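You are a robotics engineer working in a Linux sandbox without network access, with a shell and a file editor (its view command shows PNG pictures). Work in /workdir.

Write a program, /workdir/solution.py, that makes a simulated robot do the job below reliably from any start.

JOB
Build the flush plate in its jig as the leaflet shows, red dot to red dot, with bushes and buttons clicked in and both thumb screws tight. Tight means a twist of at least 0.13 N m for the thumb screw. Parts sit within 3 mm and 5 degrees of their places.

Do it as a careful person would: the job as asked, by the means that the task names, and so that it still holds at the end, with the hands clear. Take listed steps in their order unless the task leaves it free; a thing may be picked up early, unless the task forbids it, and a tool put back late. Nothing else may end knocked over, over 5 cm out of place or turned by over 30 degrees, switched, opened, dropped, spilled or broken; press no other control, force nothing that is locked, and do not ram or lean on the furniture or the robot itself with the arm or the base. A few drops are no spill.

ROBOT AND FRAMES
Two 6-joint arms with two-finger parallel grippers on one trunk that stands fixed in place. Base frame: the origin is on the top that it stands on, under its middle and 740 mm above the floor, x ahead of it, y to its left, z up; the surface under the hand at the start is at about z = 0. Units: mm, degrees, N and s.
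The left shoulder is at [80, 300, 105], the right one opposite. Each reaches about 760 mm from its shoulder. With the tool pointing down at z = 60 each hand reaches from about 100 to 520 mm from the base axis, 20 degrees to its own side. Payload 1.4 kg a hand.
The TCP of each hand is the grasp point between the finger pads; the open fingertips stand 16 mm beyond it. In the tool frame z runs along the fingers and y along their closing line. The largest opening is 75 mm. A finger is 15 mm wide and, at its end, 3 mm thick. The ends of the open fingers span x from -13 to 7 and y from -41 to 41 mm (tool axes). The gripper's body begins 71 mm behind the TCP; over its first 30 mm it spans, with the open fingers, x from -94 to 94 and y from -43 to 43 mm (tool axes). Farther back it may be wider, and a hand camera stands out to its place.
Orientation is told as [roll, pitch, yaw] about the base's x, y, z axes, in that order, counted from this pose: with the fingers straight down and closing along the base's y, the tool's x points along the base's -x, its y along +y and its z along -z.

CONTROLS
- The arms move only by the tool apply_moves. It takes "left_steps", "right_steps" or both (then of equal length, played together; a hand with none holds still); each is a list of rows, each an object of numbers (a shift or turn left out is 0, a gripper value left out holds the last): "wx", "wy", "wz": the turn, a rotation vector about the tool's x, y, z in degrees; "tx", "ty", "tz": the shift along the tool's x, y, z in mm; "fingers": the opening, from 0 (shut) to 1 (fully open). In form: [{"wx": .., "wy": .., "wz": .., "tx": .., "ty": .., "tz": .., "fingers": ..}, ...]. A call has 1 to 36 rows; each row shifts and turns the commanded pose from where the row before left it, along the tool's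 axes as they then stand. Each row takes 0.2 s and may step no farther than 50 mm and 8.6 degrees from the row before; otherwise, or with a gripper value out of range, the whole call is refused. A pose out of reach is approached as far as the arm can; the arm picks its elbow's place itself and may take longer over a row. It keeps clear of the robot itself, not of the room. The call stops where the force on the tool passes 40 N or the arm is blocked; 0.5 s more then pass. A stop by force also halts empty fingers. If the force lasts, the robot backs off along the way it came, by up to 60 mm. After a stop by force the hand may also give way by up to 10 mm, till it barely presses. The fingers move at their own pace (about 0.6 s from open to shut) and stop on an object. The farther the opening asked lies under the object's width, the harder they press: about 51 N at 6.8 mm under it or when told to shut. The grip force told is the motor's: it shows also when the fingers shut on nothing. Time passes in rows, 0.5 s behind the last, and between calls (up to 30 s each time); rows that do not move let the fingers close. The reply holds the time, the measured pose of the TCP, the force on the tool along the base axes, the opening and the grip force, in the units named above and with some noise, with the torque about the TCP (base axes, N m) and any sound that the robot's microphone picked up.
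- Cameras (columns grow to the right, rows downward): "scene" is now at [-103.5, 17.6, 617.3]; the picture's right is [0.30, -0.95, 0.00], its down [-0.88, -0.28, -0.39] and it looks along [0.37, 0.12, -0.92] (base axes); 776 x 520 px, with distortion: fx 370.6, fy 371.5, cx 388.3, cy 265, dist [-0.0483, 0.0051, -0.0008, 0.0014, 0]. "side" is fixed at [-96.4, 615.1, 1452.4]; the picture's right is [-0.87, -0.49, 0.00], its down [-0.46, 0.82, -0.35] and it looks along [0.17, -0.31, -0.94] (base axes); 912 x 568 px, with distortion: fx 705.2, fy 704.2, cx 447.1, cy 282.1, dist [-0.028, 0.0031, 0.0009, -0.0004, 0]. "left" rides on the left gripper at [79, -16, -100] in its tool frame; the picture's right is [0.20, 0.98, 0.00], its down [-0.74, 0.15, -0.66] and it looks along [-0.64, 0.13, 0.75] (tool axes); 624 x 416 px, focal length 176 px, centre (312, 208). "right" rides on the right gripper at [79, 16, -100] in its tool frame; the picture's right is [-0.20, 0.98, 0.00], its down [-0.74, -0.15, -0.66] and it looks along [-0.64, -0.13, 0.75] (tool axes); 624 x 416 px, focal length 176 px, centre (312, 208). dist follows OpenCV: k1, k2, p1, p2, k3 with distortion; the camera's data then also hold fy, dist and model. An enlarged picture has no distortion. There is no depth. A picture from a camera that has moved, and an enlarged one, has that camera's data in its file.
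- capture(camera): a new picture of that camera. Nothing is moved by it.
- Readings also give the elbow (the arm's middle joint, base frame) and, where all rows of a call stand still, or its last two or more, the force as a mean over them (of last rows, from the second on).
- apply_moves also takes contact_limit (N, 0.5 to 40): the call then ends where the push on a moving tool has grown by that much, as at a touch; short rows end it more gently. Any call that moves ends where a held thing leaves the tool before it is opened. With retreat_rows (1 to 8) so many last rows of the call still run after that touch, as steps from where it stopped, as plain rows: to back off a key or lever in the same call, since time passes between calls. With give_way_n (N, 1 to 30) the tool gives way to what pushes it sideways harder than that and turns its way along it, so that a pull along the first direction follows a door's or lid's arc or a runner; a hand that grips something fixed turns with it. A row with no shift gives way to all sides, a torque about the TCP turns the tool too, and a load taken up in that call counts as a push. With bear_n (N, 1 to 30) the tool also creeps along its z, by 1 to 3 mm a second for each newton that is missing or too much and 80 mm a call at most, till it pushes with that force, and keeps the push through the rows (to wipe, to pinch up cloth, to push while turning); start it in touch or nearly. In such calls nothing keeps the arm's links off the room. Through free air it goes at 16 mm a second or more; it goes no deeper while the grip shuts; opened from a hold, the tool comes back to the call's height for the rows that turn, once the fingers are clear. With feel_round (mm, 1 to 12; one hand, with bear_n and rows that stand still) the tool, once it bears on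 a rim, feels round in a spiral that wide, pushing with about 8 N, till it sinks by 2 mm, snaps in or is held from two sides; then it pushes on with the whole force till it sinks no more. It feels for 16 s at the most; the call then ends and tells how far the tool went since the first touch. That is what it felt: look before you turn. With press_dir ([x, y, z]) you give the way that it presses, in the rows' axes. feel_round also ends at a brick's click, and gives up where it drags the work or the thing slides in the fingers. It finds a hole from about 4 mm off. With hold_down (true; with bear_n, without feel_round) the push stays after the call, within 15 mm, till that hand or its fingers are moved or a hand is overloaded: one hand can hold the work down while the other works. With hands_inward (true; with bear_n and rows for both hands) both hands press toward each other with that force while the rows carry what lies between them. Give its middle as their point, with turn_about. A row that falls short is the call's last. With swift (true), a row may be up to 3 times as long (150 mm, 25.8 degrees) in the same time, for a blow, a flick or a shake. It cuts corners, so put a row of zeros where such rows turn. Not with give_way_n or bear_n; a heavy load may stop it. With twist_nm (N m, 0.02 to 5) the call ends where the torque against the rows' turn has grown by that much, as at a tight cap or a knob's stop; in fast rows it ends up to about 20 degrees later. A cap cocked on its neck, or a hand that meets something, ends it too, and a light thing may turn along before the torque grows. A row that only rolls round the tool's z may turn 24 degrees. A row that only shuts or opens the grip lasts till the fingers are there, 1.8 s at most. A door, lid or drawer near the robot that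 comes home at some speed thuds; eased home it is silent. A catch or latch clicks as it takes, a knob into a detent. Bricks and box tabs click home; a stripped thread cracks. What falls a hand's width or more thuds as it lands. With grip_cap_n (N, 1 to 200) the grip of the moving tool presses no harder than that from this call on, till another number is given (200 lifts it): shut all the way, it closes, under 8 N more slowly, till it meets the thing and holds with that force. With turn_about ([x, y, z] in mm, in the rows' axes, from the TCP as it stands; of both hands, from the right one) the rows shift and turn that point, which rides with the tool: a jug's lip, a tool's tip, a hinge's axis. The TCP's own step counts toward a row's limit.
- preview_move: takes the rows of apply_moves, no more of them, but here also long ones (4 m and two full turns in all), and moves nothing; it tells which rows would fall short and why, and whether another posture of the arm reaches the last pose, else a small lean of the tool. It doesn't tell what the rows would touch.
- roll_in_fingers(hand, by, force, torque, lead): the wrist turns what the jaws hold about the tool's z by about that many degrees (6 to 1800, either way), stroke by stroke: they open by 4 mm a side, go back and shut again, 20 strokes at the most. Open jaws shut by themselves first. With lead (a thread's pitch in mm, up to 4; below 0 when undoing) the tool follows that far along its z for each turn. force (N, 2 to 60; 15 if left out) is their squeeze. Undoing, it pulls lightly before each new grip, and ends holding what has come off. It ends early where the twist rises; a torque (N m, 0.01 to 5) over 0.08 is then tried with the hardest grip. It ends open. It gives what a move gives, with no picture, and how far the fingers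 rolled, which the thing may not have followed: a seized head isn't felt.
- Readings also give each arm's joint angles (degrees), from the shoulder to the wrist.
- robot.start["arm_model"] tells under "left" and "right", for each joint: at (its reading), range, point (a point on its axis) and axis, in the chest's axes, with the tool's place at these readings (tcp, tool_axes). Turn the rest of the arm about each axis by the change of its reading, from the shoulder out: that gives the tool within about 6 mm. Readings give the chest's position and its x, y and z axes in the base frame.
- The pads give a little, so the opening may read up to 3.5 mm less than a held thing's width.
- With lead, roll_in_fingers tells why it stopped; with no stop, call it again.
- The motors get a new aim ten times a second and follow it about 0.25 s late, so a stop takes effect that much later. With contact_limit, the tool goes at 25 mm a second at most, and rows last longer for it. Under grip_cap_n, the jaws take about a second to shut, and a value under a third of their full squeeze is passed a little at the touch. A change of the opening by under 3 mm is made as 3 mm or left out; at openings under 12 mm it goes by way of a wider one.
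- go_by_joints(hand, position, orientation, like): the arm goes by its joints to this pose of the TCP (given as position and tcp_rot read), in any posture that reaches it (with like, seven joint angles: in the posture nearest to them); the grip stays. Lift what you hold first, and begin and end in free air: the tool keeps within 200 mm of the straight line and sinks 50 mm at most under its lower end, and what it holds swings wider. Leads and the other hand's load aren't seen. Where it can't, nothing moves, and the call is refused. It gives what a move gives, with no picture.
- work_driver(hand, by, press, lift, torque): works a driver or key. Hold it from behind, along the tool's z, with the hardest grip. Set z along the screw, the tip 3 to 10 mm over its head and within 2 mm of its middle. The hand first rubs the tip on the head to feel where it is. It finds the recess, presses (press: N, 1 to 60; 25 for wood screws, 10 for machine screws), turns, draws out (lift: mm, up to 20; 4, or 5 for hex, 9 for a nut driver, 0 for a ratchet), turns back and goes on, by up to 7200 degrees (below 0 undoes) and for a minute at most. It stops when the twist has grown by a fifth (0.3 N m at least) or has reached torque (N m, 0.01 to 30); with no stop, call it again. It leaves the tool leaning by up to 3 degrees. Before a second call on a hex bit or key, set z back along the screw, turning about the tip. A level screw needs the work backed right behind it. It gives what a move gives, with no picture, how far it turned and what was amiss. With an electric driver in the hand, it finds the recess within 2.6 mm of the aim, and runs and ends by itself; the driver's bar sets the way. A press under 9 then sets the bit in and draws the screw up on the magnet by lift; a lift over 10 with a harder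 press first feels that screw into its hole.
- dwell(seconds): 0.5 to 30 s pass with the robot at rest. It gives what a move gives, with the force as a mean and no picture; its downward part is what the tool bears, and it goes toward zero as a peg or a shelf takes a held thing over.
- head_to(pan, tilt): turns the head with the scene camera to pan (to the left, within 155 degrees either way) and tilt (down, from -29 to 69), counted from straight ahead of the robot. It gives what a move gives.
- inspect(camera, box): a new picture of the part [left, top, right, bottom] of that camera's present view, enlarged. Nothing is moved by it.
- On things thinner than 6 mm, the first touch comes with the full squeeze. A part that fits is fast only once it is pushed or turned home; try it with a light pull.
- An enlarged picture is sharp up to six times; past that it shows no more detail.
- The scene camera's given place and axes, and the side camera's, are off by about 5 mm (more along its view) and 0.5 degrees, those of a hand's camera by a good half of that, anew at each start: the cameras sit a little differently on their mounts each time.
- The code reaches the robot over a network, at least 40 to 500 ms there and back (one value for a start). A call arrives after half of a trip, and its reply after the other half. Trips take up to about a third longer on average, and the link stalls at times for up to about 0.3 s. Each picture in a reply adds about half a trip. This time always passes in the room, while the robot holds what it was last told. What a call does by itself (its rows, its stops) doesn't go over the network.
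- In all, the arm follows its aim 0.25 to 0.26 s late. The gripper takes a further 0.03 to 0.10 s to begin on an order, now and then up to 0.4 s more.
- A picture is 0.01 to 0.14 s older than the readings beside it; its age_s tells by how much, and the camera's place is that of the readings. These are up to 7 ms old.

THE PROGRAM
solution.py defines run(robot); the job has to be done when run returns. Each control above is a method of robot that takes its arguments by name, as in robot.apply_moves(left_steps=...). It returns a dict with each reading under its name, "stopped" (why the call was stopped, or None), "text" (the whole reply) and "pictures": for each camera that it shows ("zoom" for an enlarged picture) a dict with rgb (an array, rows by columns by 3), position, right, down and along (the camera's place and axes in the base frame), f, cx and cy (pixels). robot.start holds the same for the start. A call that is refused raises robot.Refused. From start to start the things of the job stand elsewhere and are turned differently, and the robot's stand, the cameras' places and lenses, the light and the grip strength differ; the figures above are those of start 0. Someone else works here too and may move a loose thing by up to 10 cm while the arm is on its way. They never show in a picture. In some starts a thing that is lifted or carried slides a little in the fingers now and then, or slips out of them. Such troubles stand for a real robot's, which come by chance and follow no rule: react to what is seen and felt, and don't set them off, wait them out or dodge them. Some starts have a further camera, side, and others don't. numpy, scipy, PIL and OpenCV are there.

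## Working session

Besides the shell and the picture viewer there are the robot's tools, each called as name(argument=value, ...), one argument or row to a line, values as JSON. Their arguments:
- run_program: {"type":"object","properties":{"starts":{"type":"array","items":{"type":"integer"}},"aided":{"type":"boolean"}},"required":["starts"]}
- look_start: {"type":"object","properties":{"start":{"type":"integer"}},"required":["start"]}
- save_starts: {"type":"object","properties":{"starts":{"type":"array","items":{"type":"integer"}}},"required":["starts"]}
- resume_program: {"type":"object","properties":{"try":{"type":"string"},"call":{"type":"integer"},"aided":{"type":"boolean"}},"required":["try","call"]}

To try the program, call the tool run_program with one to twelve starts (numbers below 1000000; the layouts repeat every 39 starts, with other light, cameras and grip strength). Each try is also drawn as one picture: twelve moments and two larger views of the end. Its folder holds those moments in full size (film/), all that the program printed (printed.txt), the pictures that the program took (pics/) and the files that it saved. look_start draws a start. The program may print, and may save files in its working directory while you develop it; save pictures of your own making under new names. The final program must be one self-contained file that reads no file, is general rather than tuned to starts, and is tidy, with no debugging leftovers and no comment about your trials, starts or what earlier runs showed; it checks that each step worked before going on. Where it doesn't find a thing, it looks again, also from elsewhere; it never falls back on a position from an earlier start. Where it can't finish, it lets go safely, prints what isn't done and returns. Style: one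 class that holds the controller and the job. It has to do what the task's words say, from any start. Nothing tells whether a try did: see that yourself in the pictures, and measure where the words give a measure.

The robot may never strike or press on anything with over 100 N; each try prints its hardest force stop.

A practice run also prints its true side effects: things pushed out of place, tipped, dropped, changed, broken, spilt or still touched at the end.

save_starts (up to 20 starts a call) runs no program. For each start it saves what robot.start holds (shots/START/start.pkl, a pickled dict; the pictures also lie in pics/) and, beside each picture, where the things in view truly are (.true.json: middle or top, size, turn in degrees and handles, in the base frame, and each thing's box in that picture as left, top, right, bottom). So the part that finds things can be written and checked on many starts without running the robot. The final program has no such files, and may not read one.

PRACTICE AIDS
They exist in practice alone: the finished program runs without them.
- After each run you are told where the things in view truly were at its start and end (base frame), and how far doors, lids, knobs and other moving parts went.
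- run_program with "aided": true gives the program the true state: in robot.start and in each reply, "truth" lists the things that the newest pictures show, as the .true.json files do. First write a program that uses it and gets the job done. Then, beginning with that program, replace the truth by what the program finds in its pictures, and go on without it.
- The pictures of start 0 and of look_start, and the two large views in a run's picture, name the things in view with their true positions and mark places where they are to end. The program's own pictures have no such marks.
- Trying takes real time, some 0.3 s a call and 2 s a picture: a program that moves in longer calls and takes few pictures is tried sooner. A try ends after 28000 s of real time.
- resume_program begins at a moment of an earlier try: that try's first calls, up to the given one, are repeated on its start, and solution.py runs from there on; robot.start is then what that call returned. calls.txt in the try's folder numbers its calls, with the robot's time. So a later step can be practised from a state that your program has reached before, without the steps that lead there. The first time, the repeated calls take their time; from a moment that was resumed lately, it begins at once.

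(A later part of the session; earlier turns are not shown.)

run_program(
  starts=[6,2,22,0],
)

```text
start 6: the program ran to its end; ended at 78 s after 60 calls; force stops 0; side effects: none; picture: runs/012_start6/film.png
truly, at the start (base frame, mm): back frame middle [160.0, 498.0, 16.0], turned 126.0 degrees; face plate middle [503.0, 452.0, 7.0], turned -115.0 degrees; blue push rod middle [411.0, 18.0, 5.0], turned 102.0 degrees; rocker middle [127.0, -240.0, 5.0], turned -83.0 degrees; green push rod middle [105.0, -124.0, 5.0], turned -40.0 degrees; rocker middle [511.0, -401.0, 5.0], turned -71.0 degrees; spring middle [289.0, -140.0, 45.0], turned -90.0 degrees; spring middle [289.0, -180.0, 45.0], turned -90.0 degrees; spring middle [289.0, -220.0, 45.0], turned -90.0 degrees; spring middle [289.0, -260.0, 45.0], turned -90.0 degrees; guide bush middle [444.0, 148.0, 9.0], turned -119.0 degrees; thumb screw middle [404.0, -399.0, 11.0], turned 164.0 degrees; large button middle [488.0, 49.0, 8.0], turned -92.0 degrees; guide bush middle [461.0, -223.0, 9.0], turned -84.0 degrees; thumb screw middle [319.0, -100.0, 15.0], turned -81.0 degrees; small button middle [231.0, -460.0, 8.0], turned 44.0 degrees
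truly, at the end (base frame, mm): back frame middle [160.0, 498.0, 16.0], turned 126.0 degrees; face plate middle [503.0, 452.0, 7.0], turned -115.0 degrees; blue push rod middle [411.0, 18.0, 5.0], turned 102.0 degrees; rocker middle [127.0, -240.0, 5.0], turned -83.0 degrees; green push rod middle [105.0, -124.0, 5.0], turned -40.0 degrees; rocker middle [511.0, -401.0, 5.0], turned -71.0 degrees; spring middle [289.0, -140.0, 45.0], turned -90.0 degrees; spring middle [289.0, -180.0, 45.0], turned -90.0 degrees; spring middle [289.0, -220.0, 45.0], turned -90.0 degrees; spring middle [289.0, -260.0, 45.0], turned -90.0 degrees; guide bush middle [444.0, 148.0, 9.0], turned -119.0 degrees; thumb screw middle [404.0, -399.0, 11.0], turned 164.0 degrees; large button middle [488.0, 49.0, 8.0], turned -92.0 degrees; guide bush middle [461.0, -223.0, 9.0], turned -84.0 degrees; thumb screw middle [319.0, -100.0, 15.0], turned -81.0 degrees; small button middle [231.0, -460.0, 8.0], turned 44.0 degrees
missing ['small button'] cpu 20

start 2: the program ran to its end; ended at 41 s after 42 calls; force stops 0; side effects: none; picture: runs/012_start2/film.png
truly, at the start (base frame, mm): back frame middle [197.0, 56.0, 16.0], turned -61.0 degrees; face plate middle [540.0, 4.0, 7.0], turned -4.0 degrees; blue push rod middle [423.0, -614.0, 5.0], turned -12.0 degrees; rocker middle [173.0, -773.0, 5.0], turned 22.0 degrees; green push rod middle [407.0, -695.0, 5.0], turned 98.0 degrees; rocker middle [170.0, -606.0, 5.0], turned 22.0 degrees; spring middle [289.0, -540.0, 45.0], turned -90.0 degrees; spring middle [289.0, -580.0, 45.0], turned -90.0 degrees; spring middle [289.0, -620.0, 45.0], turned -90.0 degrees; spring middle [289.0, -660.0, 45.0],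 turned -90.0 degrees; thumb screw middle [350.0, -497.0, 11.0], turned -29.0 degrees; large button middle [39.0, -510.0, 8.0], turned 50.0 degrees; guide bush middle [405.0, -785.0, 9.0], turned -113.0 degrees; thumb screw middle [310.0, -796.0, 11.0], turned 6.0 degrees; small button middle [523.0, -704.0, 8.0], turned 173.0 degrees; parts board middle [265.0, -640.0, 20.0], turned -90.0 degrees
truly, at the end (base frame, mm): back frame middle [197.0, 56.0, 16.0], turned -61.0 degrees; face plate middle [540.0, 4.0, 7.0], turned -4.0 degrees; blue push rod middle [423.0, -614.0, 5.0], turned -12.0 degrees; rocker middle [173.0, -773.0, 5.0], turned 22.0 degrees; green push rod middle [407.0, -695.0, 5.0], turned 98.0 degrees; rocker middle [170.0, -606.0, 5.0], turned 22.0 degrees; spring middle [289.0, -540.0, 45.0], turned -90.0 degrees; spring middle [289.0, -580.0, 45.0], turned -90.0 degrees; spring middle [289.0, -620.0, 45.0], turned -90.0 degrees; spring middle [289.0, -660.0, 45.0], turned -90.0 degrees; guide bush middle [138.0, -345.0, 9.0], turned -171.0 degrees; thumb screw middle [350.0, -497.0, 11.0], turned -29.0 degrees; large button middle [39.0, -510.0, 8.0], turned 50.0 degrees; guide bush middle [405.0, -785.0, 9.0], turned -113.0 degrees; thumb screw middle [310.0, -796.0, 11.0], turned 6.0 degrees; small button middle [523.0, -704.0, 8.0], turned 173.0 degrees
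Traceback (most recent call last):
  File "solution.py", line 7, in run
    b.survey()
    ~~~~~~~~^^
  File "/workdir/runs/012_start2/main_src.py", line 1231, in survey
    self.park(hand)
    ~~~~~~~~~^^^^^^
  File "/workdir/runs/012_start2/main_src.py", line 1222, in park
    self.travel(hand, self.rest[hand])
    ~~~~~~~~~~~^^^^^^^^^^^^^^^^^^^^^^^
  File "/workdir/runs/012_start2/main_src.py", line 1207, in travel
    self.move(hand, best[1:], opening)
    ~~~~~~~~~^^^^^^^^^^^^^^^^^^^^^^^^^
  File "/workdir/runs/012_start2/main_src.py", line 1163, in move
    raise Setback(stopped or f"the {hand} arm falls short")
main.Setback: the left arm falls short

missing ['rack', 'rocker', 'rocker', 'screw', 'screw'] cpu 18

start 22: the program ran to its end; ended at 29 s after 34 calls; force stops 0; side effects: none; picture: runs/012_start22/film.png
truly, at the start (base frame, mm): back frame middle [425.0, 435.0, 16.0], turned 2.0 degrees; face plate middle [714.0, 393.0, 7.0], turned -117.0 degrees; blue push rod middle [36.0, -131.0, 5.0], turned 76.0 degrees; rocker middle [432.0, -49.0, 5.0], turned 83.0 degrees; green push rod middle [101.0, 52.0, 5.0], turned -165.0 degrees; rocker middle [169.0, 150.0, 5.0], turned -11.0 degrees; spring middle [247.0, 50.0, 45.0], turned -135.0 degrees; spring middle [218.0, 22.0, 45.0], turned -135.0 degrees; spring middle [190.0, -6.0, 45.0], turned -135.0 degrees; spring middle [162.0, -35.0, 45.0], turned -135.0 degrees; guide bush middle [282.0, -32.0, 9.0], turned 30.0 degrees; thumb screw middle [263.0, 102.0, 15.0], turned 105.0 degrees; large button middle [586.0, 119.0, 8.0], turned 36.0 degrees; guide bush middle [246.0, 247.0, 9.0], turned -140.0 degrees; thumb screw middle [288.0, 24.0, 11.0], turned 52.0 degrees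; small button middle [162.0, -159.0, 8.0], turned 151.0 degrees
truly, at the end (base frame, mm): back frame middle [425.0, 435.0, 16.0], turned 2.0 degrees; face plate middle [714.0, 393.0, 7.0], turned -117.0 degrees; blue push rod middle [36.0, -131.0, 5.0], turned 76.0 degrees; rocker middle [432.0, -49.0, 5.0], turned 83.0 degrees; green push rod middle [101.0, 52.0, 5.0], turned -165.0 degrees; rocker middle [169.0, 150.0, 5.0], turned -11.0 degrees; spring middle [247.0, 50.0, 45.0], turned -135.0 degrees; spring middle [218.0, 22.0, 45.0], turned -135.0 degrees; spring middle [190.0, -6.0, 45.0], turned -135.0 degrees; spring middle [162.0, -35.0, 45.0], turned -135.0 degrees; guide bush middle [282.0, -32.0, 9.0], turned 30.0 degrees; thumb screw middle [263.0, 102.0, 15.0], turned 105.0 degrees; large button middle [586.0, 119.0, 8.0], turned 36.0 degrees; guide bush middle [246.0, 247.0, 9.0], turned -140.0 degrees; thumb screw middle [288.0, 24.0, 11.0], turned 52.0 degrees; small button middle [162.0, -159.0, 8.0], turned 151.0 degrees
Traceback (most recent call last):
  File "solution.py", line 7, in run
    b.survey()
    ~~~~~~~~^^
  File "/workdir/runs/012_start22/main_src.py", line 1231, in survey
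    self.park(hand)
    ~~~~~~~~~^^^^^^
  File "/workdir/runs/012_start22/main_src.py", line 1222, in park
    self.travel(hand, self.rest[hand])
    ~~~~~~~~~~~^^^^^^^^^^^^^^^^^^^^^^^
  File "/workdir/runs/012_start22/main_src.py", line 1206, in travel
    raise Setback(f"the {hand} arm finds no clear path")
main.Setback: the left arm finds no clear path

missing ['frame', 'plate'] cpu 17

start 0: the program ran to its end; ended at 68 s after 43 calls; force stops 0; side effects: none; picture: runs/012_start0/film.png
truly, at the start (base frame, mm): back frame middle [219.0, 504.0, 16.0], turned 118.0 degrees; face plate middle [494.0, 569.0, 7.0], turned 56.0 degrees; blue push rod middle [393.0, -145.0, 5.0], turned 85.0 degrees; rocker middle [54.0, -149.0, 5.0], turned -70.0 degrees; green push rod middle [213.0, -129.0, 21.0], turned 71.0 degrees; rocker middle [574.0, -177.0, 5.0], turned 170.0 degrees; spring middle [289.0, -40.0, 45.0], turned -90.0 degrees; spring middle [289.0, -80.0, 45.0], turned -90.0 degrees; spring middle [289.0, -120.0, 45.0], turned -90.0 degrees; spring middle [289.0, -160.0, 45.0], turned -90.0 degrees; guide bush middle [422.0, 271.0, 9.0], turned -48.0 degrees; thumb screw middle [169.0, -257.0, 11.0], turned 120.0 degrees; large button middle [467.0, 41.0, 8.0], turned -93.0 degrees; guide bush middle [356.0, -215.0, 9.0], turned 65.0 degrees; thumb screw middle [211.0, -327.0, 11.0], turned 93.0 degrees; small button middle [450.0, -74.0, 8.0], turned 94.0 degrees
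truly, at the end (base frame, mm): back frame middle [219.0, 504.0, 16.0], turned 118.0 degrees; face plate middle [494.0, 569.0, 7.0], turned 56.0 degrees; blue push rod middle [393.0, -145.0, 5.0], turned 85.0 degrees; rocker middle [54.0, -149.0, 5.0], turned -70.0 degrees; green push rod middle [213.0, -129.0, 21.0], turned 71.0 degrees; rocker middle [574.0, -177.0, 5.0], turned 170.0 degrees; spring middle [289.0, -40.0, 45.0], turned -90.0 degrees; spring middle [289.0, -80.0, 45.0], turned -90.0 degrees; spring middle [289.0, -120.0, 45.0], turned -90.0 degrees; spring middle [289.0, -160.0, 45.0], turned -90.0 degrees; guide bush middle [422.0, 271.0, 9.0], turned -48.0 degrees; thumb screw middle [169.0, -257.0, 11.0], turned 120.0 degrees; large button middle [467.0, 41.0, 8.0], turned -93.0 degrees; guide bush middle [356.0, -215.0, 9.0], turned 65.0 degrees; thumb screw middle [211.0, -327.0, 11.0], turned 93.0 degrees; small button middle [450.0, -74.0, 8.0], turned 94.0 degrees
missing ['frame'] cpu 12
```

```bash
cd /workdir; cat > dev/lg.sh <<'E'
#!/bin/bash
# lg.sh rundir pattern [width]
grep -E "$2" /workdir/runs/$1/log.txt | sed -E 's/ +/ /g; s/\[ /[/g; s/ \]/]/g' | cut -c1-${3:-150}
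E
chmod +x dev/lg.sh; dev/lg.sh 012_start6 'recog|see (l|r)|left|right|apply' 125; echo; dev/lg.sh 012_start2 'recog|apply' 200; echo; dev/lg.sh 012_start22 'frame|apply' 100;  echo; dev/lg.sh 012_start0 'frame|see (l|r)|left|right' 125
```

```text
[2 1.4] recognise 2 [310. 85.] jig -> 0.88 jig [303.2 83.2 -0.] tilt 0.0 yaw -90.0
[3 1.4] recognise 2 [275. -270.] jig -> 0.86 rack [271. -236.6 0.] tilt 0.1 yaw -90.1
[4 1.4] recognise 2 [120. 580.] frame -> 0.52 large button [112.4 582.4 -0.] tilt 0.2 yaw 35.4
[4 1.4] recognise 2 [165. 535.] frame -> 0.54 large button [102.7 573.4 0.] tilt 0.5 yaw 34.7
[4 1.4] recognise 2 [500. 40.] frame -> 0.84 large button [492.7 51.1 0.] tilt 0.2 yaw 88.7
[5 1.4] recognise 2 [440. 360.] frame -> 0.53 large button [462.8 359.1 0.] tilt 0.4 yaw 153.7
[6 1.4] recognise 6 [432. -406.] bush -> 0.54 screw [416.1 -398.8 11.] tilt 91.6 yaw -17.5
[7 1.4] recognise 7 [460. 152.] bush -> 0.86 bush [454. 150.9 8.] tilt 0.5 yaw 0.2
[8 1.4] recognise 8 [478. -226.] bush -> 0.85 bush [471.7 -222.2 8.] tilt 0.4 yaw -1.2
[9 1.4] recognise 9 [330. -98.] bush -> 0.52 bush [327.4 -100. 9.1] tilt 88.9 yaw 28.8
[10 1.4] recognise 10 [460. 456.] bush -> 0.32 spring [452.4 458.6 7.] tilt 87.9 yaw -12.7
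[11 1.4] recognise 11 [526. 362.] bush -> 0.38 spring [517.4 346.5 7.] tilt 89.6 yaw 65.0
[12 1.4] recognise 12 [78. 772.] bush -> 0.38 spring [71.8 783.5 7.] tilt 90.0 yaw 0.6
[13 1.4] recognise 13 [136. 464.] bush -> 0.48 spring [140. 462.3 7.1] tilt 89.8 yaw 126.1
[14 1.4] recognise 14 [408. 354.] bush -> 0.42 spring [405.6 360.2 7.] tilt 89.6 yaw -25.5
[15 1.4] recognise 15 [134. -242.] rocker -> 0.74 rocker [135.9 -253. 4.4] tilt 2.3 yaw -82.8
[16 1.4] recognise 16 [260. -186.] rocker -> 0.00 None 
[17 1.4] recognise 17 [242. 144.] rocker -> 0.00 None 
[18 1.4] recognise 18 [430. 22.] blue rod -> 0.91 blue rod [427.5 21.5 6.9] tilt 80.3 yaw 10.0
[19 1.4] recognise 19 [106. -130.] green rod -> 0.85 green rod [105.8 -129.8 6.9] tilt 81.3 yaw -131.4
[21 14.9] recognise 21 [160. 515.] frame -> 0.66 frame [160.3 500.1 -0.] tilt 0.0 yaw 125.7
[22 14.9] recognise 21 [430. 365.] frame -> 0.54 large button [457. 359.1 0.] tilt 0.4 yaw 154.5
[23 14.9] recognise 23 [324. -100.] bush -> 0.52 bush [319.6 -100.7 9.1] tilt 90.1 yaw 30.1
[24 14.9] recognise 24 [508. 338.] bush -> 0.38 spring [497.1 320.2 7.] tilt 89.5 yaw 64.9
[25 14.9] recognise 25 [448. 416.] bush -> 0.35 spring [439.6 399.1 7.] tilt 89.4 yaw 65.1
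[26 14.9] recognise 26 [782. -264.] bush -> 0.38 spring [784.2 -241.4 7.] tilt 89.8 yaw -90.6
[27 14.9] recognise 27 [400. 356.] bush -> 0.43 spring [398.1 360.1 7.] tilt 89.1 yaw -26.2
[28 14.9] recognise 28 [562. -50.] bush -> 0.53 spring [561.7 -41.8 7.1] tilt 89.1 yaw -88.5
[29 14.9] recognise 29 [566. -126.] bush -> 0.53 spring [565.6 -127.4 7.] tilt 89.7 yaw -88.3
[30 14.9] recognise 30 [566. -108.] bush -> 0.54 spring [563.3 -74.2 7.] tilt 89.8 yaw -87.5
[31 14.9] recognise 31 [476. 320.] bush -> 0.33 spring [463.4 329.1 7.] tilt 90.2 yaw -25.0
[33 24.4] recognise 33 [440. 350.] frame -> 0.56 large button [455.8 355.8 -0.] tilt 0.6 yaw 154.1
[34 24.4] recognise 34 [322. -98.] bush -> 0.53 screw [323.2 -98.7 11.] tilt 88.1 yaw 178.9
[35 24.4] apply l 12 -> [130.5 452.4 165.5] F [1.9 0.5 1.8] w 75.0 0.0 {"left joints allow a turn about the tool's z of": [13
[36 29.0] apply r 12 -> [133.4 -453.2 166.1] F [-1.2 -0.7 1.4] w 75.0 0.1 {"right joints allow a turn about the tool's z of":
[38 33.9] recognise 38 [435. 360.] frame -> 0.83 plate [503.2 453.6 0.] tilt 0.1 yaw -115.5
[40 33.9] recognise 40 [512. -404.] rocker -> 0.76 rocker [518.9 -414.2 4.4] tilt 1.3 yaw -70.8
[42 37.2] recognise 42 [355. 420.] frame -> 0.43 small button [326.3 419.2 -0.] tilt 0.2 yaw 60.8
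[44 40.2] recognise 44 [330. -360.] frame -> 0.41 small button [296.4 -364.8 30.] tilt 0.7 yaw 119.7
[45 40.2] apply l 20 f=75 -> [306.8 73.4 158.6] F [-1.5 2.3 -0.9] w 75.0 0.0 {"left joints allow a turn about the tool's z of
[47 45.8] see l jig OK sup 0.87 seen 0.96 chi 0.9 d [10.3 -1.1 3.4 -0. -1.9 -0.3] [294.9 80.9 0.3] tilt 0.1 yaw -89.8
[47 45.8] see l rack OK sup 0.94 seen 0.97 chi 1.0 d [-0.1 -0.3 -0.5 0. 0.2 0.1] [266.1 -239.8 0.3] tilt 0.3 yaw -89.9
[48 45.8] apply l 13 f=75 -> [302.6 119.2 147.] F [2. -1.3 2.9] w 75.0 0.1 {"left joints allow a turn about the tool's z of":
[49 49.6] see l jig OK sup 0.87 seen 0.96 chi 1.8 d [-0.8 0.6 -0.4 -0. 0. 0.4] [295. 80.9 0.3] tilt 0.1 yaw -89.8
[49 49.6] see l rack NO sup 0.00 seen 0.00 chi 0.0 d [0. 0. 0. 0. 0. 0.] [266.3 -239.5 0.3] tilt 0.3 yaw -89.9
[50 49.6] apply l 23 f=75 -> [250.3 67.5 148.5] F [0.7 -0.4 0.7] w 75.0 0.1 {"left joints allow a turn about the tool's z of"
[51 55.1] see l jig OK sup 0.86 seen 0.99 chi 3.4 d [2.5 0.9 1.9 0.3 -0.4 -0.1] [294.8 82. 0.3] tilt 0.1 yaw -89.7
[51 55.1] see l rack OK sup 0.90 seen 0.59 chi 0.5 d [0. -0.4 -0.1 0. 0.1 0.] [266.8 -238.3 0.4] tilt 0.2 yaw -89.7
[51 55.1] left [0.4 0.2 0.6 0.6 1.2 -0.3] [-2. -0.7 -2.5 0.1 -0.1 -0.1]
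[52 55.1] apply l 27 -> [138.2 457.9 172.] F [0.7 1.1 -0.5] w 75.0 0.0 {"left joints allow a turn about the tool's z of": [13
[53 61.4] apply r 14 f=75 -> [275.4 -236.3 145.] F [-1.5 0. -0.8] w 75.0 0.1 {"right joints allow a turn about the tool's z o
[55 64.9] see r jig OK sup 0.80 seen 1.00 chi 8.8 d [-4.8 1. 11.6 -2.7 2.5 -2.4] [295. 81. 0.3] tilt 0.1 yaw -89.8
[55 64.9] see r rack OK sup 0.96 seen 0.95 chi 3.9 d [0.7 -0.1 1.6 -0.4 -0.1 0.1] [266.5 -238.8 0.4] tilt 0.2 yaw -89.8
[56 64.9] apply r 13 f=75 -> [267. -217.1 156.1] F [1.9 0.2 1.9] w 75.0 0.0 {"right joints allow a turn about the tool's z of
[57 68.7] see r jig OK sup 0.83 seen 0.98 chi 3.5 d [2.1 -0.5 -1.2 -0.1 -0.1 -0.] [294.8 82. 0.2] tilt 0.1 yaw -89.6
[57 68.7] see r rack OK sup 0.96 seen 0.93 chi 5.1 d [1. 0.9 -0.2 0.1 -0. 0.2] [267.3 -237.9 0.4] tilt 0.2 yaw -89.6
[58 68.7] apply r 23 f=75 -> [278.3 -254.9 159.4] F [2.4 -0.4 0.8] w 75.0 0.1 {"right joints allow a turn about the tool's z 
[59 74.2] see r jig NO sup 0.00 seen 0.00 chi 0.0 d [0. 0. 0. 0. 0. 0.] [294.8 82.5 0.3] tilt 0.0 yaw -89.5
[59 74.2] see r rack OK sup 0.96 seen 0.97 chi 6.1 d [-1.9 3.8 0.4 0.5 0.4 -0.2] [267.4 -237.8 0.4] tilt 0.2 yaw -89.6
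[59 74.2] right [2.4 -0.6 0.3 -1.7 -3.2 0.1] [-0.5 0.6 -3.6 0.2 -0. 0.]
[60 74.2] apply r 14 -> [131.9 -450. 165.] F [0.5 -1.3 1.5] w 75.0 0.0 {"right joints allow a turn about the tool's z of": [1

[2 1.8] recognise 2 [295. -340.] jig -> 0.85 jig [294.7 -319.1 -0.] tilt 0.0 yaw -90.2
[3 1.8] recognise 2 [285. -560.] jig -> 0.51 rack [265.9 -642.3 0.] tilt 0.0 yaw -89.7
[3 1.8] recognise 2 [200. 60.] frame -> 0.84 frame [197.8 56.7 -0.] tilt 0.0 yaw -61.3
[4 1.8] recognise 2 [30. -530.] frame -> 0.76 large button [38.5 -512.8 -0.] tilt 0.2 yaw 50.1
[5 1.8] recognise 2 [530. -720.] frame -> 0.78 small button [523.7 -713. 0.] tilt 0.2 yaw 173.7
[6 1.8] recognise 2 [660. 15.] frame -> 0.86 plate [539.8 -0.7 0.] tilt 0.0 yaw -4.2
[8 1.8] recognise 8 [354. -512.] bush -> 0.45 bush [354.2 -512.4 9.] tilt 91.5 yaw 44.2
[9 1.8] recognise 9 [326. -686.] bush -> 0.69 spring [309.8 -659.2 7.] tilt 89.9 yaw -58.5
[10 1.8] recognise 10 [324. -638.] bush -> 0.76 spring [311.3 -619.2 -0.1] tilt 2.4 yaw 7.1
[11 1.8] recognise 11 [324. -596.] bush -> 0.76 spring [310.9 -576.3 -0.] tilt 2.0 yaw 9.2
[12 1.8] recognise 12 [424. -812.] bush -> 0.52 bush [409.3 -797.2 9.] tilt 92.4 yaw -58.2
[13 1.8] recognise 13 [112. -786.] bush -> 0.56 spring [109.2 -759.5 7.] tilt 88.5 yaw -76.5
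[14 1.8] recognise 14 [386. -254.] bush -> 0.55 spring [342.5 -239.4 37.] tilt 91.1 yaw 88.3
[15 1.8] recognise 15 [388. -476.] bush -> 0.50 spring [377.4 -460.3 7.] tilt 90.4 yaw -89.6
[16 1.8] recognise 16 [386. -178.] bush -> 0.45 spring [376.5 -197.9 7.] tilt 90.8 yaw 89.4
[17 1.8] recognise 17 [424. -636.] blue rod -> 0.87 blue rod [426.1 -632.6 6.9] tilt 80.7 yaw -101.0
[18 1.8] recognise 18 [422. -708.] green rod -> 0.81 green rod [419.2 -705.1 7.] tilt 80.0 yaw 7.5
[21 18.6] recognise 21 [786. -96.] bush -> 0.30 spring [790.8 -58.4 7.] tilt 90.0 yaw -90.1
[22 18.6] recognise 22 [390. -374.] bush -> 0.00 None 
[23 18.6] recognise 23 [214. -266.] bush -> 0.00 None 
[24 18.6] recognise 24 [390. -258.] bush -> 0.34 spring [363.1 -213.7 25.] tilt 89.3 yaw -90.8
[25 18.6] recognise 25 [214. -212.] bush -> 0.00 None 
[26 18.6] recognise 26 [390. -272.] bush -> 0.00 None 
[27 18.6] recognise 27 [214. -296.] bush -> 0.00 None 
[28 18.6] recognise 28 [214. -322.] bush -> 0.00 None 
[29 18.6] recognise 29 [388. -182.] bush -> 0.49 spring [377.8 -164.2 7.] tilt 90.6 yaw -89.7
[32 28.3] recognise 32 [352. -506.] bush -> 0.47 bush [337.3 -488.2 27.] tilt 90.6 yaw 2.3
[33 28.3] recognise 33 [402. 372.] bush -> 0.44 spring [393.1 379. 7.] tilt 90.0 yaw -0.4
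[34 28.3] recognise 34 [770. 256.] bush -> 0.40 spring [780.9 242.4 7.] tilt 90.5 yaw 89.5
[35 28.3] recognise 35 [552. -170.] bush -> 0.52 bush [558.2 -174.2 9.] tilt 93.2 yaw 83.2
[36 28.3] recognise 36 [18. -962.] bush -> 0.53 spring [15.9 -951.9 7.] tilt 88.5 yaw -60.4
[37 28.3] recognise 37 [550. -194.] bush -> 0.40 spring [551.7 -180.6 7.] tilt 90.5 yaw -90.3
[38 28.3] recognise 38 [108. -852.] bush -> 0.55 spring [109.3 -849.3 -0.] tilt 3.4 yaw 21.2
[39 28.3] recognise 39 [384. -488.] bush -> 0.40 spring [330.4 -487.1 25.] tilt 89.0 yaw 0.4
[40 28.3] recognise 40 [770. 106.] bush -> 0.30 spring [781.6 69.6 7.] tilt 90.0 yaw 90.2
[41 28.3] recognise 41 [236. -266.] rocker -> 0.00 None 
[42 28.3] apply l 12 -> [224.6 372.4 175.] F [6.3 -9. 5.] w 74.1 0.1 {"left joints allow a turn about the tool's z of": [130.0, -130.0]}

[4 1.6] recognise 2 [605. 120.] frame -> 0.78 large button [594.3 116.9 -0.] tilt 0.1 yaw 35.4
[5 1.6] recognise 2 [175. -165.] frame -> 0.83 small button [172.3 -162.4 -0.] tilt 0.1 yaw 151.3
[6 1.6] recognise 2 [700. 275.] frame -> 0.62 large button [675.7 292.7 -0.] tilt 0.2 yaw 153.8
[6 1.6] recognise 2 [-85. -435.] frame -> 0.54 small button [-97.7 -428. -0.] tilt 0.1 yaw 135.2
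[6 1.6] recognise 2 [-70. -325.] frame -> 0.33 large button [-93.7 -325.2 -0.] tilt 0.2 yaw 135.1
[21 17.3] recognise 21 [700. 265.] frame -> 0.62 small button [687.5 291.2 -0.] tilt 0.3 yaw 153.3
[21 17.3] recognise 21 [435. 405.] frame -> 0.50 large button [401.5 415.8 0.] tilt 0.5 yaw 2.1
[21 17.3] recognise 21 [1045. 440.] frame -> 0.40 small button [1065.6 468.3 -0.] tilt 0.4 yaw 23.5

[4 1.5] recognise 2 [195. 600.] frame -> 0.53 large button [174.2 570. -0.1] tilt 0.6 yaw 117.6
[4 1.5] recognise 2 [485. 55.] frame -> 0.82 large button [475.1 46.5 -0.] tilt 0.2 yaw 87.2
[5 1.5] recognise 2 [470. -70.] frame -> 0.81 small button [463.8 -69.4 -0.] tilt 0.3 yaw 93.6
[6 1.5] recognise 2 [450. 455.] frame -> 0.00 None 
[16 12.8] recognise 16 [190. 600.] frame -> 0.54 large button [175.7 602.8 -0.] tilt 0.3 yaw 28.3
[16 12.8] recognise 16 [220. 545.] frame -> 0.54 large button [175.7 602.8 -0.] tilt 0.3 yaw 28.3
[19 16.7] apply l 13 -> [104.1 463.4 166.7] F [2.6 0.6 1.6] w 75.0 0.1 {"left joints allow a turn about the tool's z of": [14
[20 20.4] apply r 9 -> [190.5 -408.4 167.3] F [1.1 -0.7 1.8] w 75.0 0.1 {"right joints allow a turn about the tool's z of": [
[22 24.6] recognise 22 [395. 510.] frame -> 0.80 plate [494.7 573.3 0.] tilt 0.1 yaw 55.9
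[23 24.6] recognise 22 [380. 540.] frame -> 0.55 plate [494.3 572.7 -0.] tilt 0.1 yaw 55.8
[23 24.6] recognise 22 [350. 460.] frame -> 0.41 large button [319.2 441.4 0.] tilt 0.1 yaw 54.4
[25 28.6] recognise 25 [405. 415.] frame -> 0.44 small button [408.3 436.1 -0.] tilt 0.4 yaw 71.9
[28 31.7] apply l 17 f=75 -> [302.5 178.9 141.5] F [4.3 -1.5 2.4] w 75.0 0.1 {"left joints allow a turn about the tool's z of
[30 36.3] see l jig OK sup 0.87 seen 0.97 chi 7.4 d [1.8 0.8 2. -0. 0.1 -6.3] [297.2 179.6 0.3] tilt 0.2 yaw -89.9
[30 36.3] see l rack OK sup 0.91 seen 0.89 chi 5.0 d [-0. 1.2 -1.2 0.2 0.3 0.2] [266.9 -141.2 0.7] tilt 0.3 yaw -90.1
[31 36.3] apply l 12 f=75 -> [293. 207.3 145.8] F [-1.9 0.8 -1.7] w 75.0 0.1 {"left joints allow a turn about the tool's z of
[32 40.2] see l jig OK sup 0.87 seen 0.94 chi 1.1 d [-0.4 -0.8 -0.4 -0.3 -0. 0.2] [296.9 179.7 0.3] tilt 0.1 yaw -90.0
[32 40.2] see l rack NO sup 0.00 seen 0.00 chi 0.0 d [0. 0. 0. 0. 0. 0.] [267. -140.8 0.7] tilt 0.3 yaw -90.1
[33 40.2] apply l 23 f=75 -> [277.3 156. 146.5] F [-0.2 1. 0.5] w 75.0 0.0 {"left joints allow a turn about the tool's z of":
[34 45.8] see l jig OK sup 0.87 seen 0.90 chi 3.2 d [2. 2. 0.7 0.3 -0.4 -0.3] [297.1 179.1 0.4] tilt 0.1 yaw -90.0
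[34 45.8] see l rack OK sup 0.81 seen 0.98 chi 0.4 d [-0.2 -0.1 -0.3 -0. 0.1 0.] [266.8 -141.3 0.7] tilt 0.3 yaw -90.2
[34 45.8] left [0.5 -0. 0.5 -0.5 0.7 5.2] [-3.5 3.1 3.8 0.4 -0.2 0.1]
[35 45.8] apply l 26 -> [105.9 464.1 169.] F [1.1 0.8 0.3] w 75.0 0.0 {"left joints allow a turn about the tool's z of": [130
[36 52.3] apply r 12 f=75 -> [253.9 -155.6 157.] F [1.5 0.1 0.] w 75.0 0.0 {"right joints allow a turn about the tool's z of"
[38 55.4] see r jig OK sup 0.74 seen 0.92 chi 6.4 d [-17.7 1.9 29.3 0.9 3.6 -0.4] [297.4 177.9 0.4] tilt 0.1 yaw -90.2
[38 55.4] see r rack OK sup 0.93 seen 0.90 chi 11.9 d [-3.6 -0.3 -1.9 0.3 0.2 -0.] [266.3 -141.9 0.7] tilt 0.3 yaw -90.2
[39 55.4] apply r 13 f=75 -> [239.2 -113.2 148.6] F [-1.8 -3.8 -2.7] w 75.0 0.1 {"right joints allow a turn about the tool's 
[40 59.4] see r jig OK sup 0.83 seen 0.51 chi 4.1 d [-3.6 -2.5 1.9 -0.1 0.4 0.3] [297.6 177.3 0.3] tilt 0.1 yaw -90.3
[40 59.4] see r rack OK sup 0.93 seen 0.96 chi 3.6 d [-1.4 -0.3 -0.8 -0. 0.1 -0.] [265.7 -143.4 0.8] tilt 0.3 yaw -90.4
[41 59.4] apply r 23 f=75 -> [280.8 -150.3 151.2] F [-1. 0.5 -0.9] w 75.0 0.0 {"right joints allow a turn about the tool's z 
[42 65.1] see r jig OK sup 0.92 seen 0.98 chi 4.3 d [2.9 0.5 -3.4 -0.2 -0.3 -0.2] [298.3 175.3 0.2] tilt 0.1 yaw -90.5
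[42 65.1] see r rack OK sup 0.93 seen 0.89 chi 8.2 d [0.6 -1.2 -0.3 -0.1 0.3 -0.1] [264.8 -145.3 0.8] tilt 0.3 yaw -90.7
[42 65.1] right [-1.5 1.2 -0.3 2.3 -1.9 2.] [-0.3 -0.1 -1.4 0.4 -0.1 -0.]
[43 65.1] apply r 9 -> [200.2 -401. 170.] F [0.9 1.2 2.1] w 75.0 0.1 {"right joints allow a turn about the tool's z of": [130
```

```bash
cd /workdir; ls; wc -l src/*; cat src/a_head.py src/b_robot.py
```

```text
dev
pics
runs
shots
solution.py
src
start0
tmp
v
  148 src/a_head.py
  114 src/b_robot.py
  169 src/c_parts.py
  186 src/d_vision.py
  351 src/e_class.py
  255 src/f_move.py
    9 src/g_job.py
 1232 total
"""Builds the flush plate in its jig with a two-armed robot.

Every part has a solid model. The models are fitted to the edges in the
pictures, and one Kalman filter keeps the poses of the parts together with the
errors of the arms and the cameras. Grasps and paths are planned against a
height map of what has been found. Lengths are in mm, angles in degrees, and a
pose is a 4 x 4 matrix.
"""
from itertools import product
from types import SimpleNamespace

import cv2
import numpy as np
from numpy.linalg import cholesky, inv, norm
from scipy.ndimage import gaussian_filter1d
from scipy.spatial import ConvexHull
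from scipy.spatial.transform import Rotation

X, Y, Z = 0, 1, 2


# Poses

def about(axis, degrees):
    """The pose (or poses) turned about one axis."""
    angle = np.radians(np.asarray(degrees, float))
    i, j = (axis + 1) % 3, (axis + 2) % 3
    T = np.tile(np.eye(4), angle.shape + (1, 1))
    T[..., i, i] = T[..., j, j] = np.cos(angle)
    T[..., j, i], T[..., i, j] = np.sin(angle), -np.sin(angle)
    return T


def shift(x=0.0, y=0.0, z=0.0):
    """The pose (or poses) shifted without a turn."""
    offset = np.stack(np.broadcast_arrays(x, y, z), -1)
    T = np.tile(np.eye(4), offset.shape[:-1] + (1, 1))
    T[..., :3, 3] = offset
    return T


def pose(position, rotation):
    T = shift(*position)
    T[:3, :3] = rotation
    return T


def from_twist(twist):
    """The pose of a twist: a shift followed by a rotation vector."""
    return pose(twist[:3], Rotation.from_rotvec(twist[3:], degrees=True).as_matrix())


def to_twist(T):
    return np.r_[T[:3, 3], Rotation.from_matrix(T[:3, :3]).as_rotvec(degrees=True)]


def adjoint(T):
    """Carries a small twist from the frame T into the frame that T is given in."""
    R = T[:3, :3]
    return np.block([[R, np.radians(np.cross(T[:3, 3], R.T).T)], [np.zeros((3, 3)), R]])


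def carry(T, points):
    """The points (n x 3) under the pose or poses T."""
    return np.asarray(points, float) @ np.swapaxes(T[..., :3, :3], -1, -2) + T[..., None, :3, 3]


def from_segment(points, start, end):
    """Distances of points from the line segment between start and end."""
    line = end - start
    share = np.clip(((points - start) * line).sum(-1) / (line * line).sum(-1), 0, 1)
    return norm(points - start - share[..., None] * line, axis=-1)


# Solid models: unions of convex solids, each given by its corners

def box(x0, x1, y0, y1, z0, z1):
    return np.array(list(product((x0, x1), (y0, y1), (z0, z1))), float)


def lathe(profile, x=0.0, y=0.0, sides=24):
    """A round solid about a vertical axis, from (radius, height) pairs."""
    angle = np.arange(sides) * 2 * np.pi / sides
    ring = np.c_[np.cos(angle), np.sin(angle), 0 * angle] * 2 / (1 + np.cos(np.pi / sides))
    return np.vstack([radius * ring + (x, y, z) for radius, z in profile])


def capsule(start, end, radius):
    corners = np.array([c for c in product((-1, 0, 1), repeat=3) if any(c)])
    ball = radius * corners / norm(corners, axis=1)[:, None]
    return np.vstack([ball + start, ball + end])


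def planes_of(solid):
    planes = ConvexHull(solid).equations
    return planes[np.unique(np.round(planes, 3) + 0.0, axis=0, return_index=True)[1]]


def model_of(solids, rings=(), step=4.0):
    """Samples the edges of the solids and of level circles (x, y, z, radius).

    An edge sample holds its point, its direction, the normals of its two
    faces, whether it is sharp, and its weight.
    """
    rows = []
    for solid in solids:
        hull = ConvexHull(solid)
        for i, k in product(range(len(hull.neighbors)), range(3)):
            j = hull.neighbors[i, k]
            one, other = hull.equations[[i, j], :3]
            if j > i and one @ other < 0.9999:
                a, b = solid[np.delete(hull.simplices[i], k)]
                length = norm(b - a)
                count = max(1, round(length / step))
                tail = np.r_[(b - a) / length, one, other, one @ other < 0.85, min(1, length / step)]
                rows += [np.r_[a + (b - a) * (n + 0.5) / count, tail] for n in range(count)]
    edges = np.array(rows)
    hulls = [planes_of(solid) for solid in solids]
    for hull, (one, other) in product(hulls, ((6, 9), (9, 6))):
        probe = edges[:, :3] + 0.2 * edges[:, one:one + 3] - 0.1 * edges[:, other:other + 3]
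        edges = edges[(probe @ hull[:, :3].T + hull[:, 3]).max(1) > 0]
    rows = list(edges)
    for x, y, z, radius in rings:
        for a in np.linspace(0, 2 * np.pi, max(12, round(2 * np.pi * radius / step)), endpoint=False):
            c, s = np.cos(a), np.sin(a)
            rows.append(np.r_[x + radius * c, y + radius * s, z, -s, c, 0, 0, 0, 1, 0, 0, 1, 1, 1])
    corners = np.vstack(solids)
    middle = (corners.min(0) + corners.max(0)) / 2
    return SimpleNamespace(solids=solids, hulls=hulls, edges=np.array(rows), corners=corners,
                           middle=middle, radius=norm(corners - middle, axis=1).max())


def hidden(points, eye, hulls):
    """Which points lie behind one of the hulls, as seen from the eye."""
    result = np.zeros(len(points), bool)
    for hull in hulls:
        near = points @ hull[:, :3].T + hull[:, 3] + 0.15
        far = hull[:, :3] @ eye + hull[:, 3] + 0.15
        if (far < 0).all():
            continue
        with np.errstate(divide="ignore", invalid="ignore"):
            crossing = near / (near - far)
        enter = np.where((near > 0) & (far <= 0), crossing, 0).max(1)
        leave = np.where((near <= 0) & (far > 0), crossing, 1).min(1)
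        result |= (enter < leave) & ~((near > 0) & (far > 0)).any(1)
    return result


# The robot

HANDS = ("left", "right")
OTHER = {"left": "right", "right": "left"}
SIDE = {"left": 1, "right": -1}
BASE = {hand: np.array([60.0, 300.0 * side, 105.0]) for hand, side in SIDE.items()}
DOWN = about(Y, 180)
TOOL = DOWN @ shift(44, 0, 166.2)
# Each joint: its place in the link before it, its axis, and its angle at zero.
JOINTS = (((0, 0, 0), Z, 0), ((20, 0, 0), Y, 0), ((0, 0, 264), Y, -90),
          ((245, 0, 60), Y, -90), ((0, 0, -74), X, 0), ((0, 0, 0), Z, 0))
LIMITS = np.array([(-146, 146), (-88, 118), (20, 175), (-88, 88), (-88, 88), (-118, 118)], float)
MAST = np.array([(0, 0, 0), (-155, 0, 600)], float)
FULL_OPENING = 75.0
FINGER_TIP = 14.0
# A finger's sections: z, the x of its slanted back, and the y of its two faces.
FINGER = ((FINGER_TIP, -5.1, 0.1, 2.9), (-2.1, -19, 0.1, 5.45), (-13.8, -29.7, 0.9, 7.6),
          (-36.1, -49.5, 2.2, 16.7), (-68, -82, 3.5, 26))
PALM = box(-94, 12, -48, 48, -130, -68)
# Balls (x, y, z, radius) that enclose the open hand, its camera and the wrist.
HAND_BALLS = np.array([(5, 44, -5, 15), (5, -44, -5, 15), (-9, 46, -57, 29), (-9, -46, -57, 29),
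                       (-66, 29, -76, 42), (-66, -29, -76, 42), (-10, 0, -95, 46),
                       (82, -17, -116, 26), (-48, 0, -168, 50)], float)


def frames_of(hand, joints):
    """The poses of the six links and of the tool, for one posture or many."""
    T, frames = shift(*BASE[hand]), []
    for n, (place, axis, zero) in enumerate(JOINTS):
        T = T @ shift(*place) @ about(axis, joints[..., n] + zero)
        frames.append(T)
    return frames + [T @ TOOL]


def joints_for(hand, tool):
    """The elbow-up posture for a tool pose (or poses); NaN where it is too far."""
    wrist = tool @ inv(TOOL)
    x, y, z = np.moveaxis(wrist[..., :3, 3] - BASE[hand], -1, 0)
    swing = np.degrees(np.arctan2(y, x))
    R = about(Z, -swing) @ wrist
    pitch = np.arctan2(R[..., 0, 2], R[..., 2, 2])
    out, up = np.hypot(x, y) - 20 + 74 * np.sin(pitch), z + 74 * np.cos(pitch)
    span = np.hypot(out, up)
    cosine = (264 ** 2 + span ** 2 - 245 ** 2 - 60 ** 2) / (2 * 264 * span)
    lean = np.arctan2(out, up) - np.arccos(np.where(np.abs(cosine) < 1, cosine, np.nan))
    forearm = np.arctan2(264 * np.cos(lean) - up, out - 264 * np.sin(lean)) + np.arctan2(60, 245)
    rest = (lean, forearm - lean + np.pi / 2, pitch - forearm + np.pi / 2,
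            -np.arcsin(np.clip(R[..., 1, 2], -1, 1)), np.arctan2(R[..., 1, 0], R[..., 1, 1]))
    return np.stack([swing, *np.degrees(rest)], -1)


def finger_lines(side, opening):
    """A finger's corners, by section from the tip back, by back or front edge, by face."""
    return np.array([[[(x, side * (opening / 2 + y), z) for y in (inner, outer)] for x in (back, 6.3)]
                     for z, back, inner, outer in FINGER])


def fingers_of(opening):
    """The solids of both fingers, those at the tips first."""
    return [finger_lines(side, opening)[n:n + 2].reshape(-1, 3) for n in range(4) for side in (1, -1)]


def camera_housing(hand):
    return box(50, 108, -16 * SIDE[hand] - 22, -16 * SIDE[hand] + 22, -135, -85)


def finger_points(opening):
    """Points that cover the outlines of both fingers, closest together at the tips."""
    points = []
    for side, face in product((1, -1), (0, 0.5, 1)):
        lines = finger_lines(side, opening)
        outline = lines[:, :, 0] * (1 - face) + lines[:, :, 1] * face
        points.append(np.linspace(*outline[0], 5))
        for n in range(2 if face == 0.5 else 0, 4):
            points += list(np.linspace(outline[n], outline[n + 1], (7, 5, 7, 8)[n])[1:])
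    return np.vstack(points)


def body_points(hand):
    """Points that cover the edges of the palm and of the camera's housing."""
    return model_of([PALM, camera_housing(hand)], step=14).edges[:, :3]


def balls_of(hand, frames):
    """The centres and radii of balls that enclose the hand, the forearm and the upper arm."""
    shoulder, elbow, wrist = (frame[..., None, :3, 3] for frame in frames[1:4])
    share = np.linspace(0, 1, 5)[:, None]
    centres = (carry(frames[6], HAND_BALLS[:, :3] * (1, SIDE[hand], 1)),
               wrist + share * (elbow - wrist), elbow + share[1:4] * (shoulder - elbow))
    return np.concatenate(centres, -2), np.r_[HAND_BALLS[:, 3], 45, 42, 42, 50, 55, 45, 40, 40]


def arm_solids(hand, joints):
    """Solids that generously cover an arm without its fingers."""
    frames = frames_of(hand, joints)
    shoulder, elbow, wrist, hub = (frame[:3, 3] for frame in frames[1:5])
    foot = BASE[hand] * (1, 1, 0)
    return [box(-38, 38, -103, 103, 0, 4) + foot, lathe([(46, 0), (50, 125)], *foot[:2], 12),
            capsule(shoulder, elbow, 48), capsule(elbow, elbow + 0.25 * (wrist - elbow), 66),
            capsule(elbow, wrist, 52), capsule(wrist, hub, 50),
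            carry(frames[6], box(-100, 15, -60, 60, -170, -64)), carry(frames[6], camera_housing(hand))]


def own_clearance(hand, frames, centres, radii):
    """How far the hand keeps from its own arm, and the whole arm from the mast."""
    n = len(HAND_BALLS)
    beyond = np.abs(centres[..., :n, :] - BASE[hand] * (1, 1, 0) + (13.5, 0, 0)) - (19, 65, 55)
    base = norm(np.maximum(beyond, 0), axis=-1) - 29.5
    upper_arm = from_segment(centres[..., :n, :], *(f[..., None, :3, 3] for f in frames[1:3])) - 36
    foot = from_segment(centres, np.array([0, 0, -20.0]), np.array([0, 0, 41.0])) - 51
    mast = np.minimum(from_segment(centres, *MAST) - 30, foot)
    return np.minimum((np.minimum(base, upper_arm) - radii[:n]).min(-1), (mast - radii).min(-1))
```

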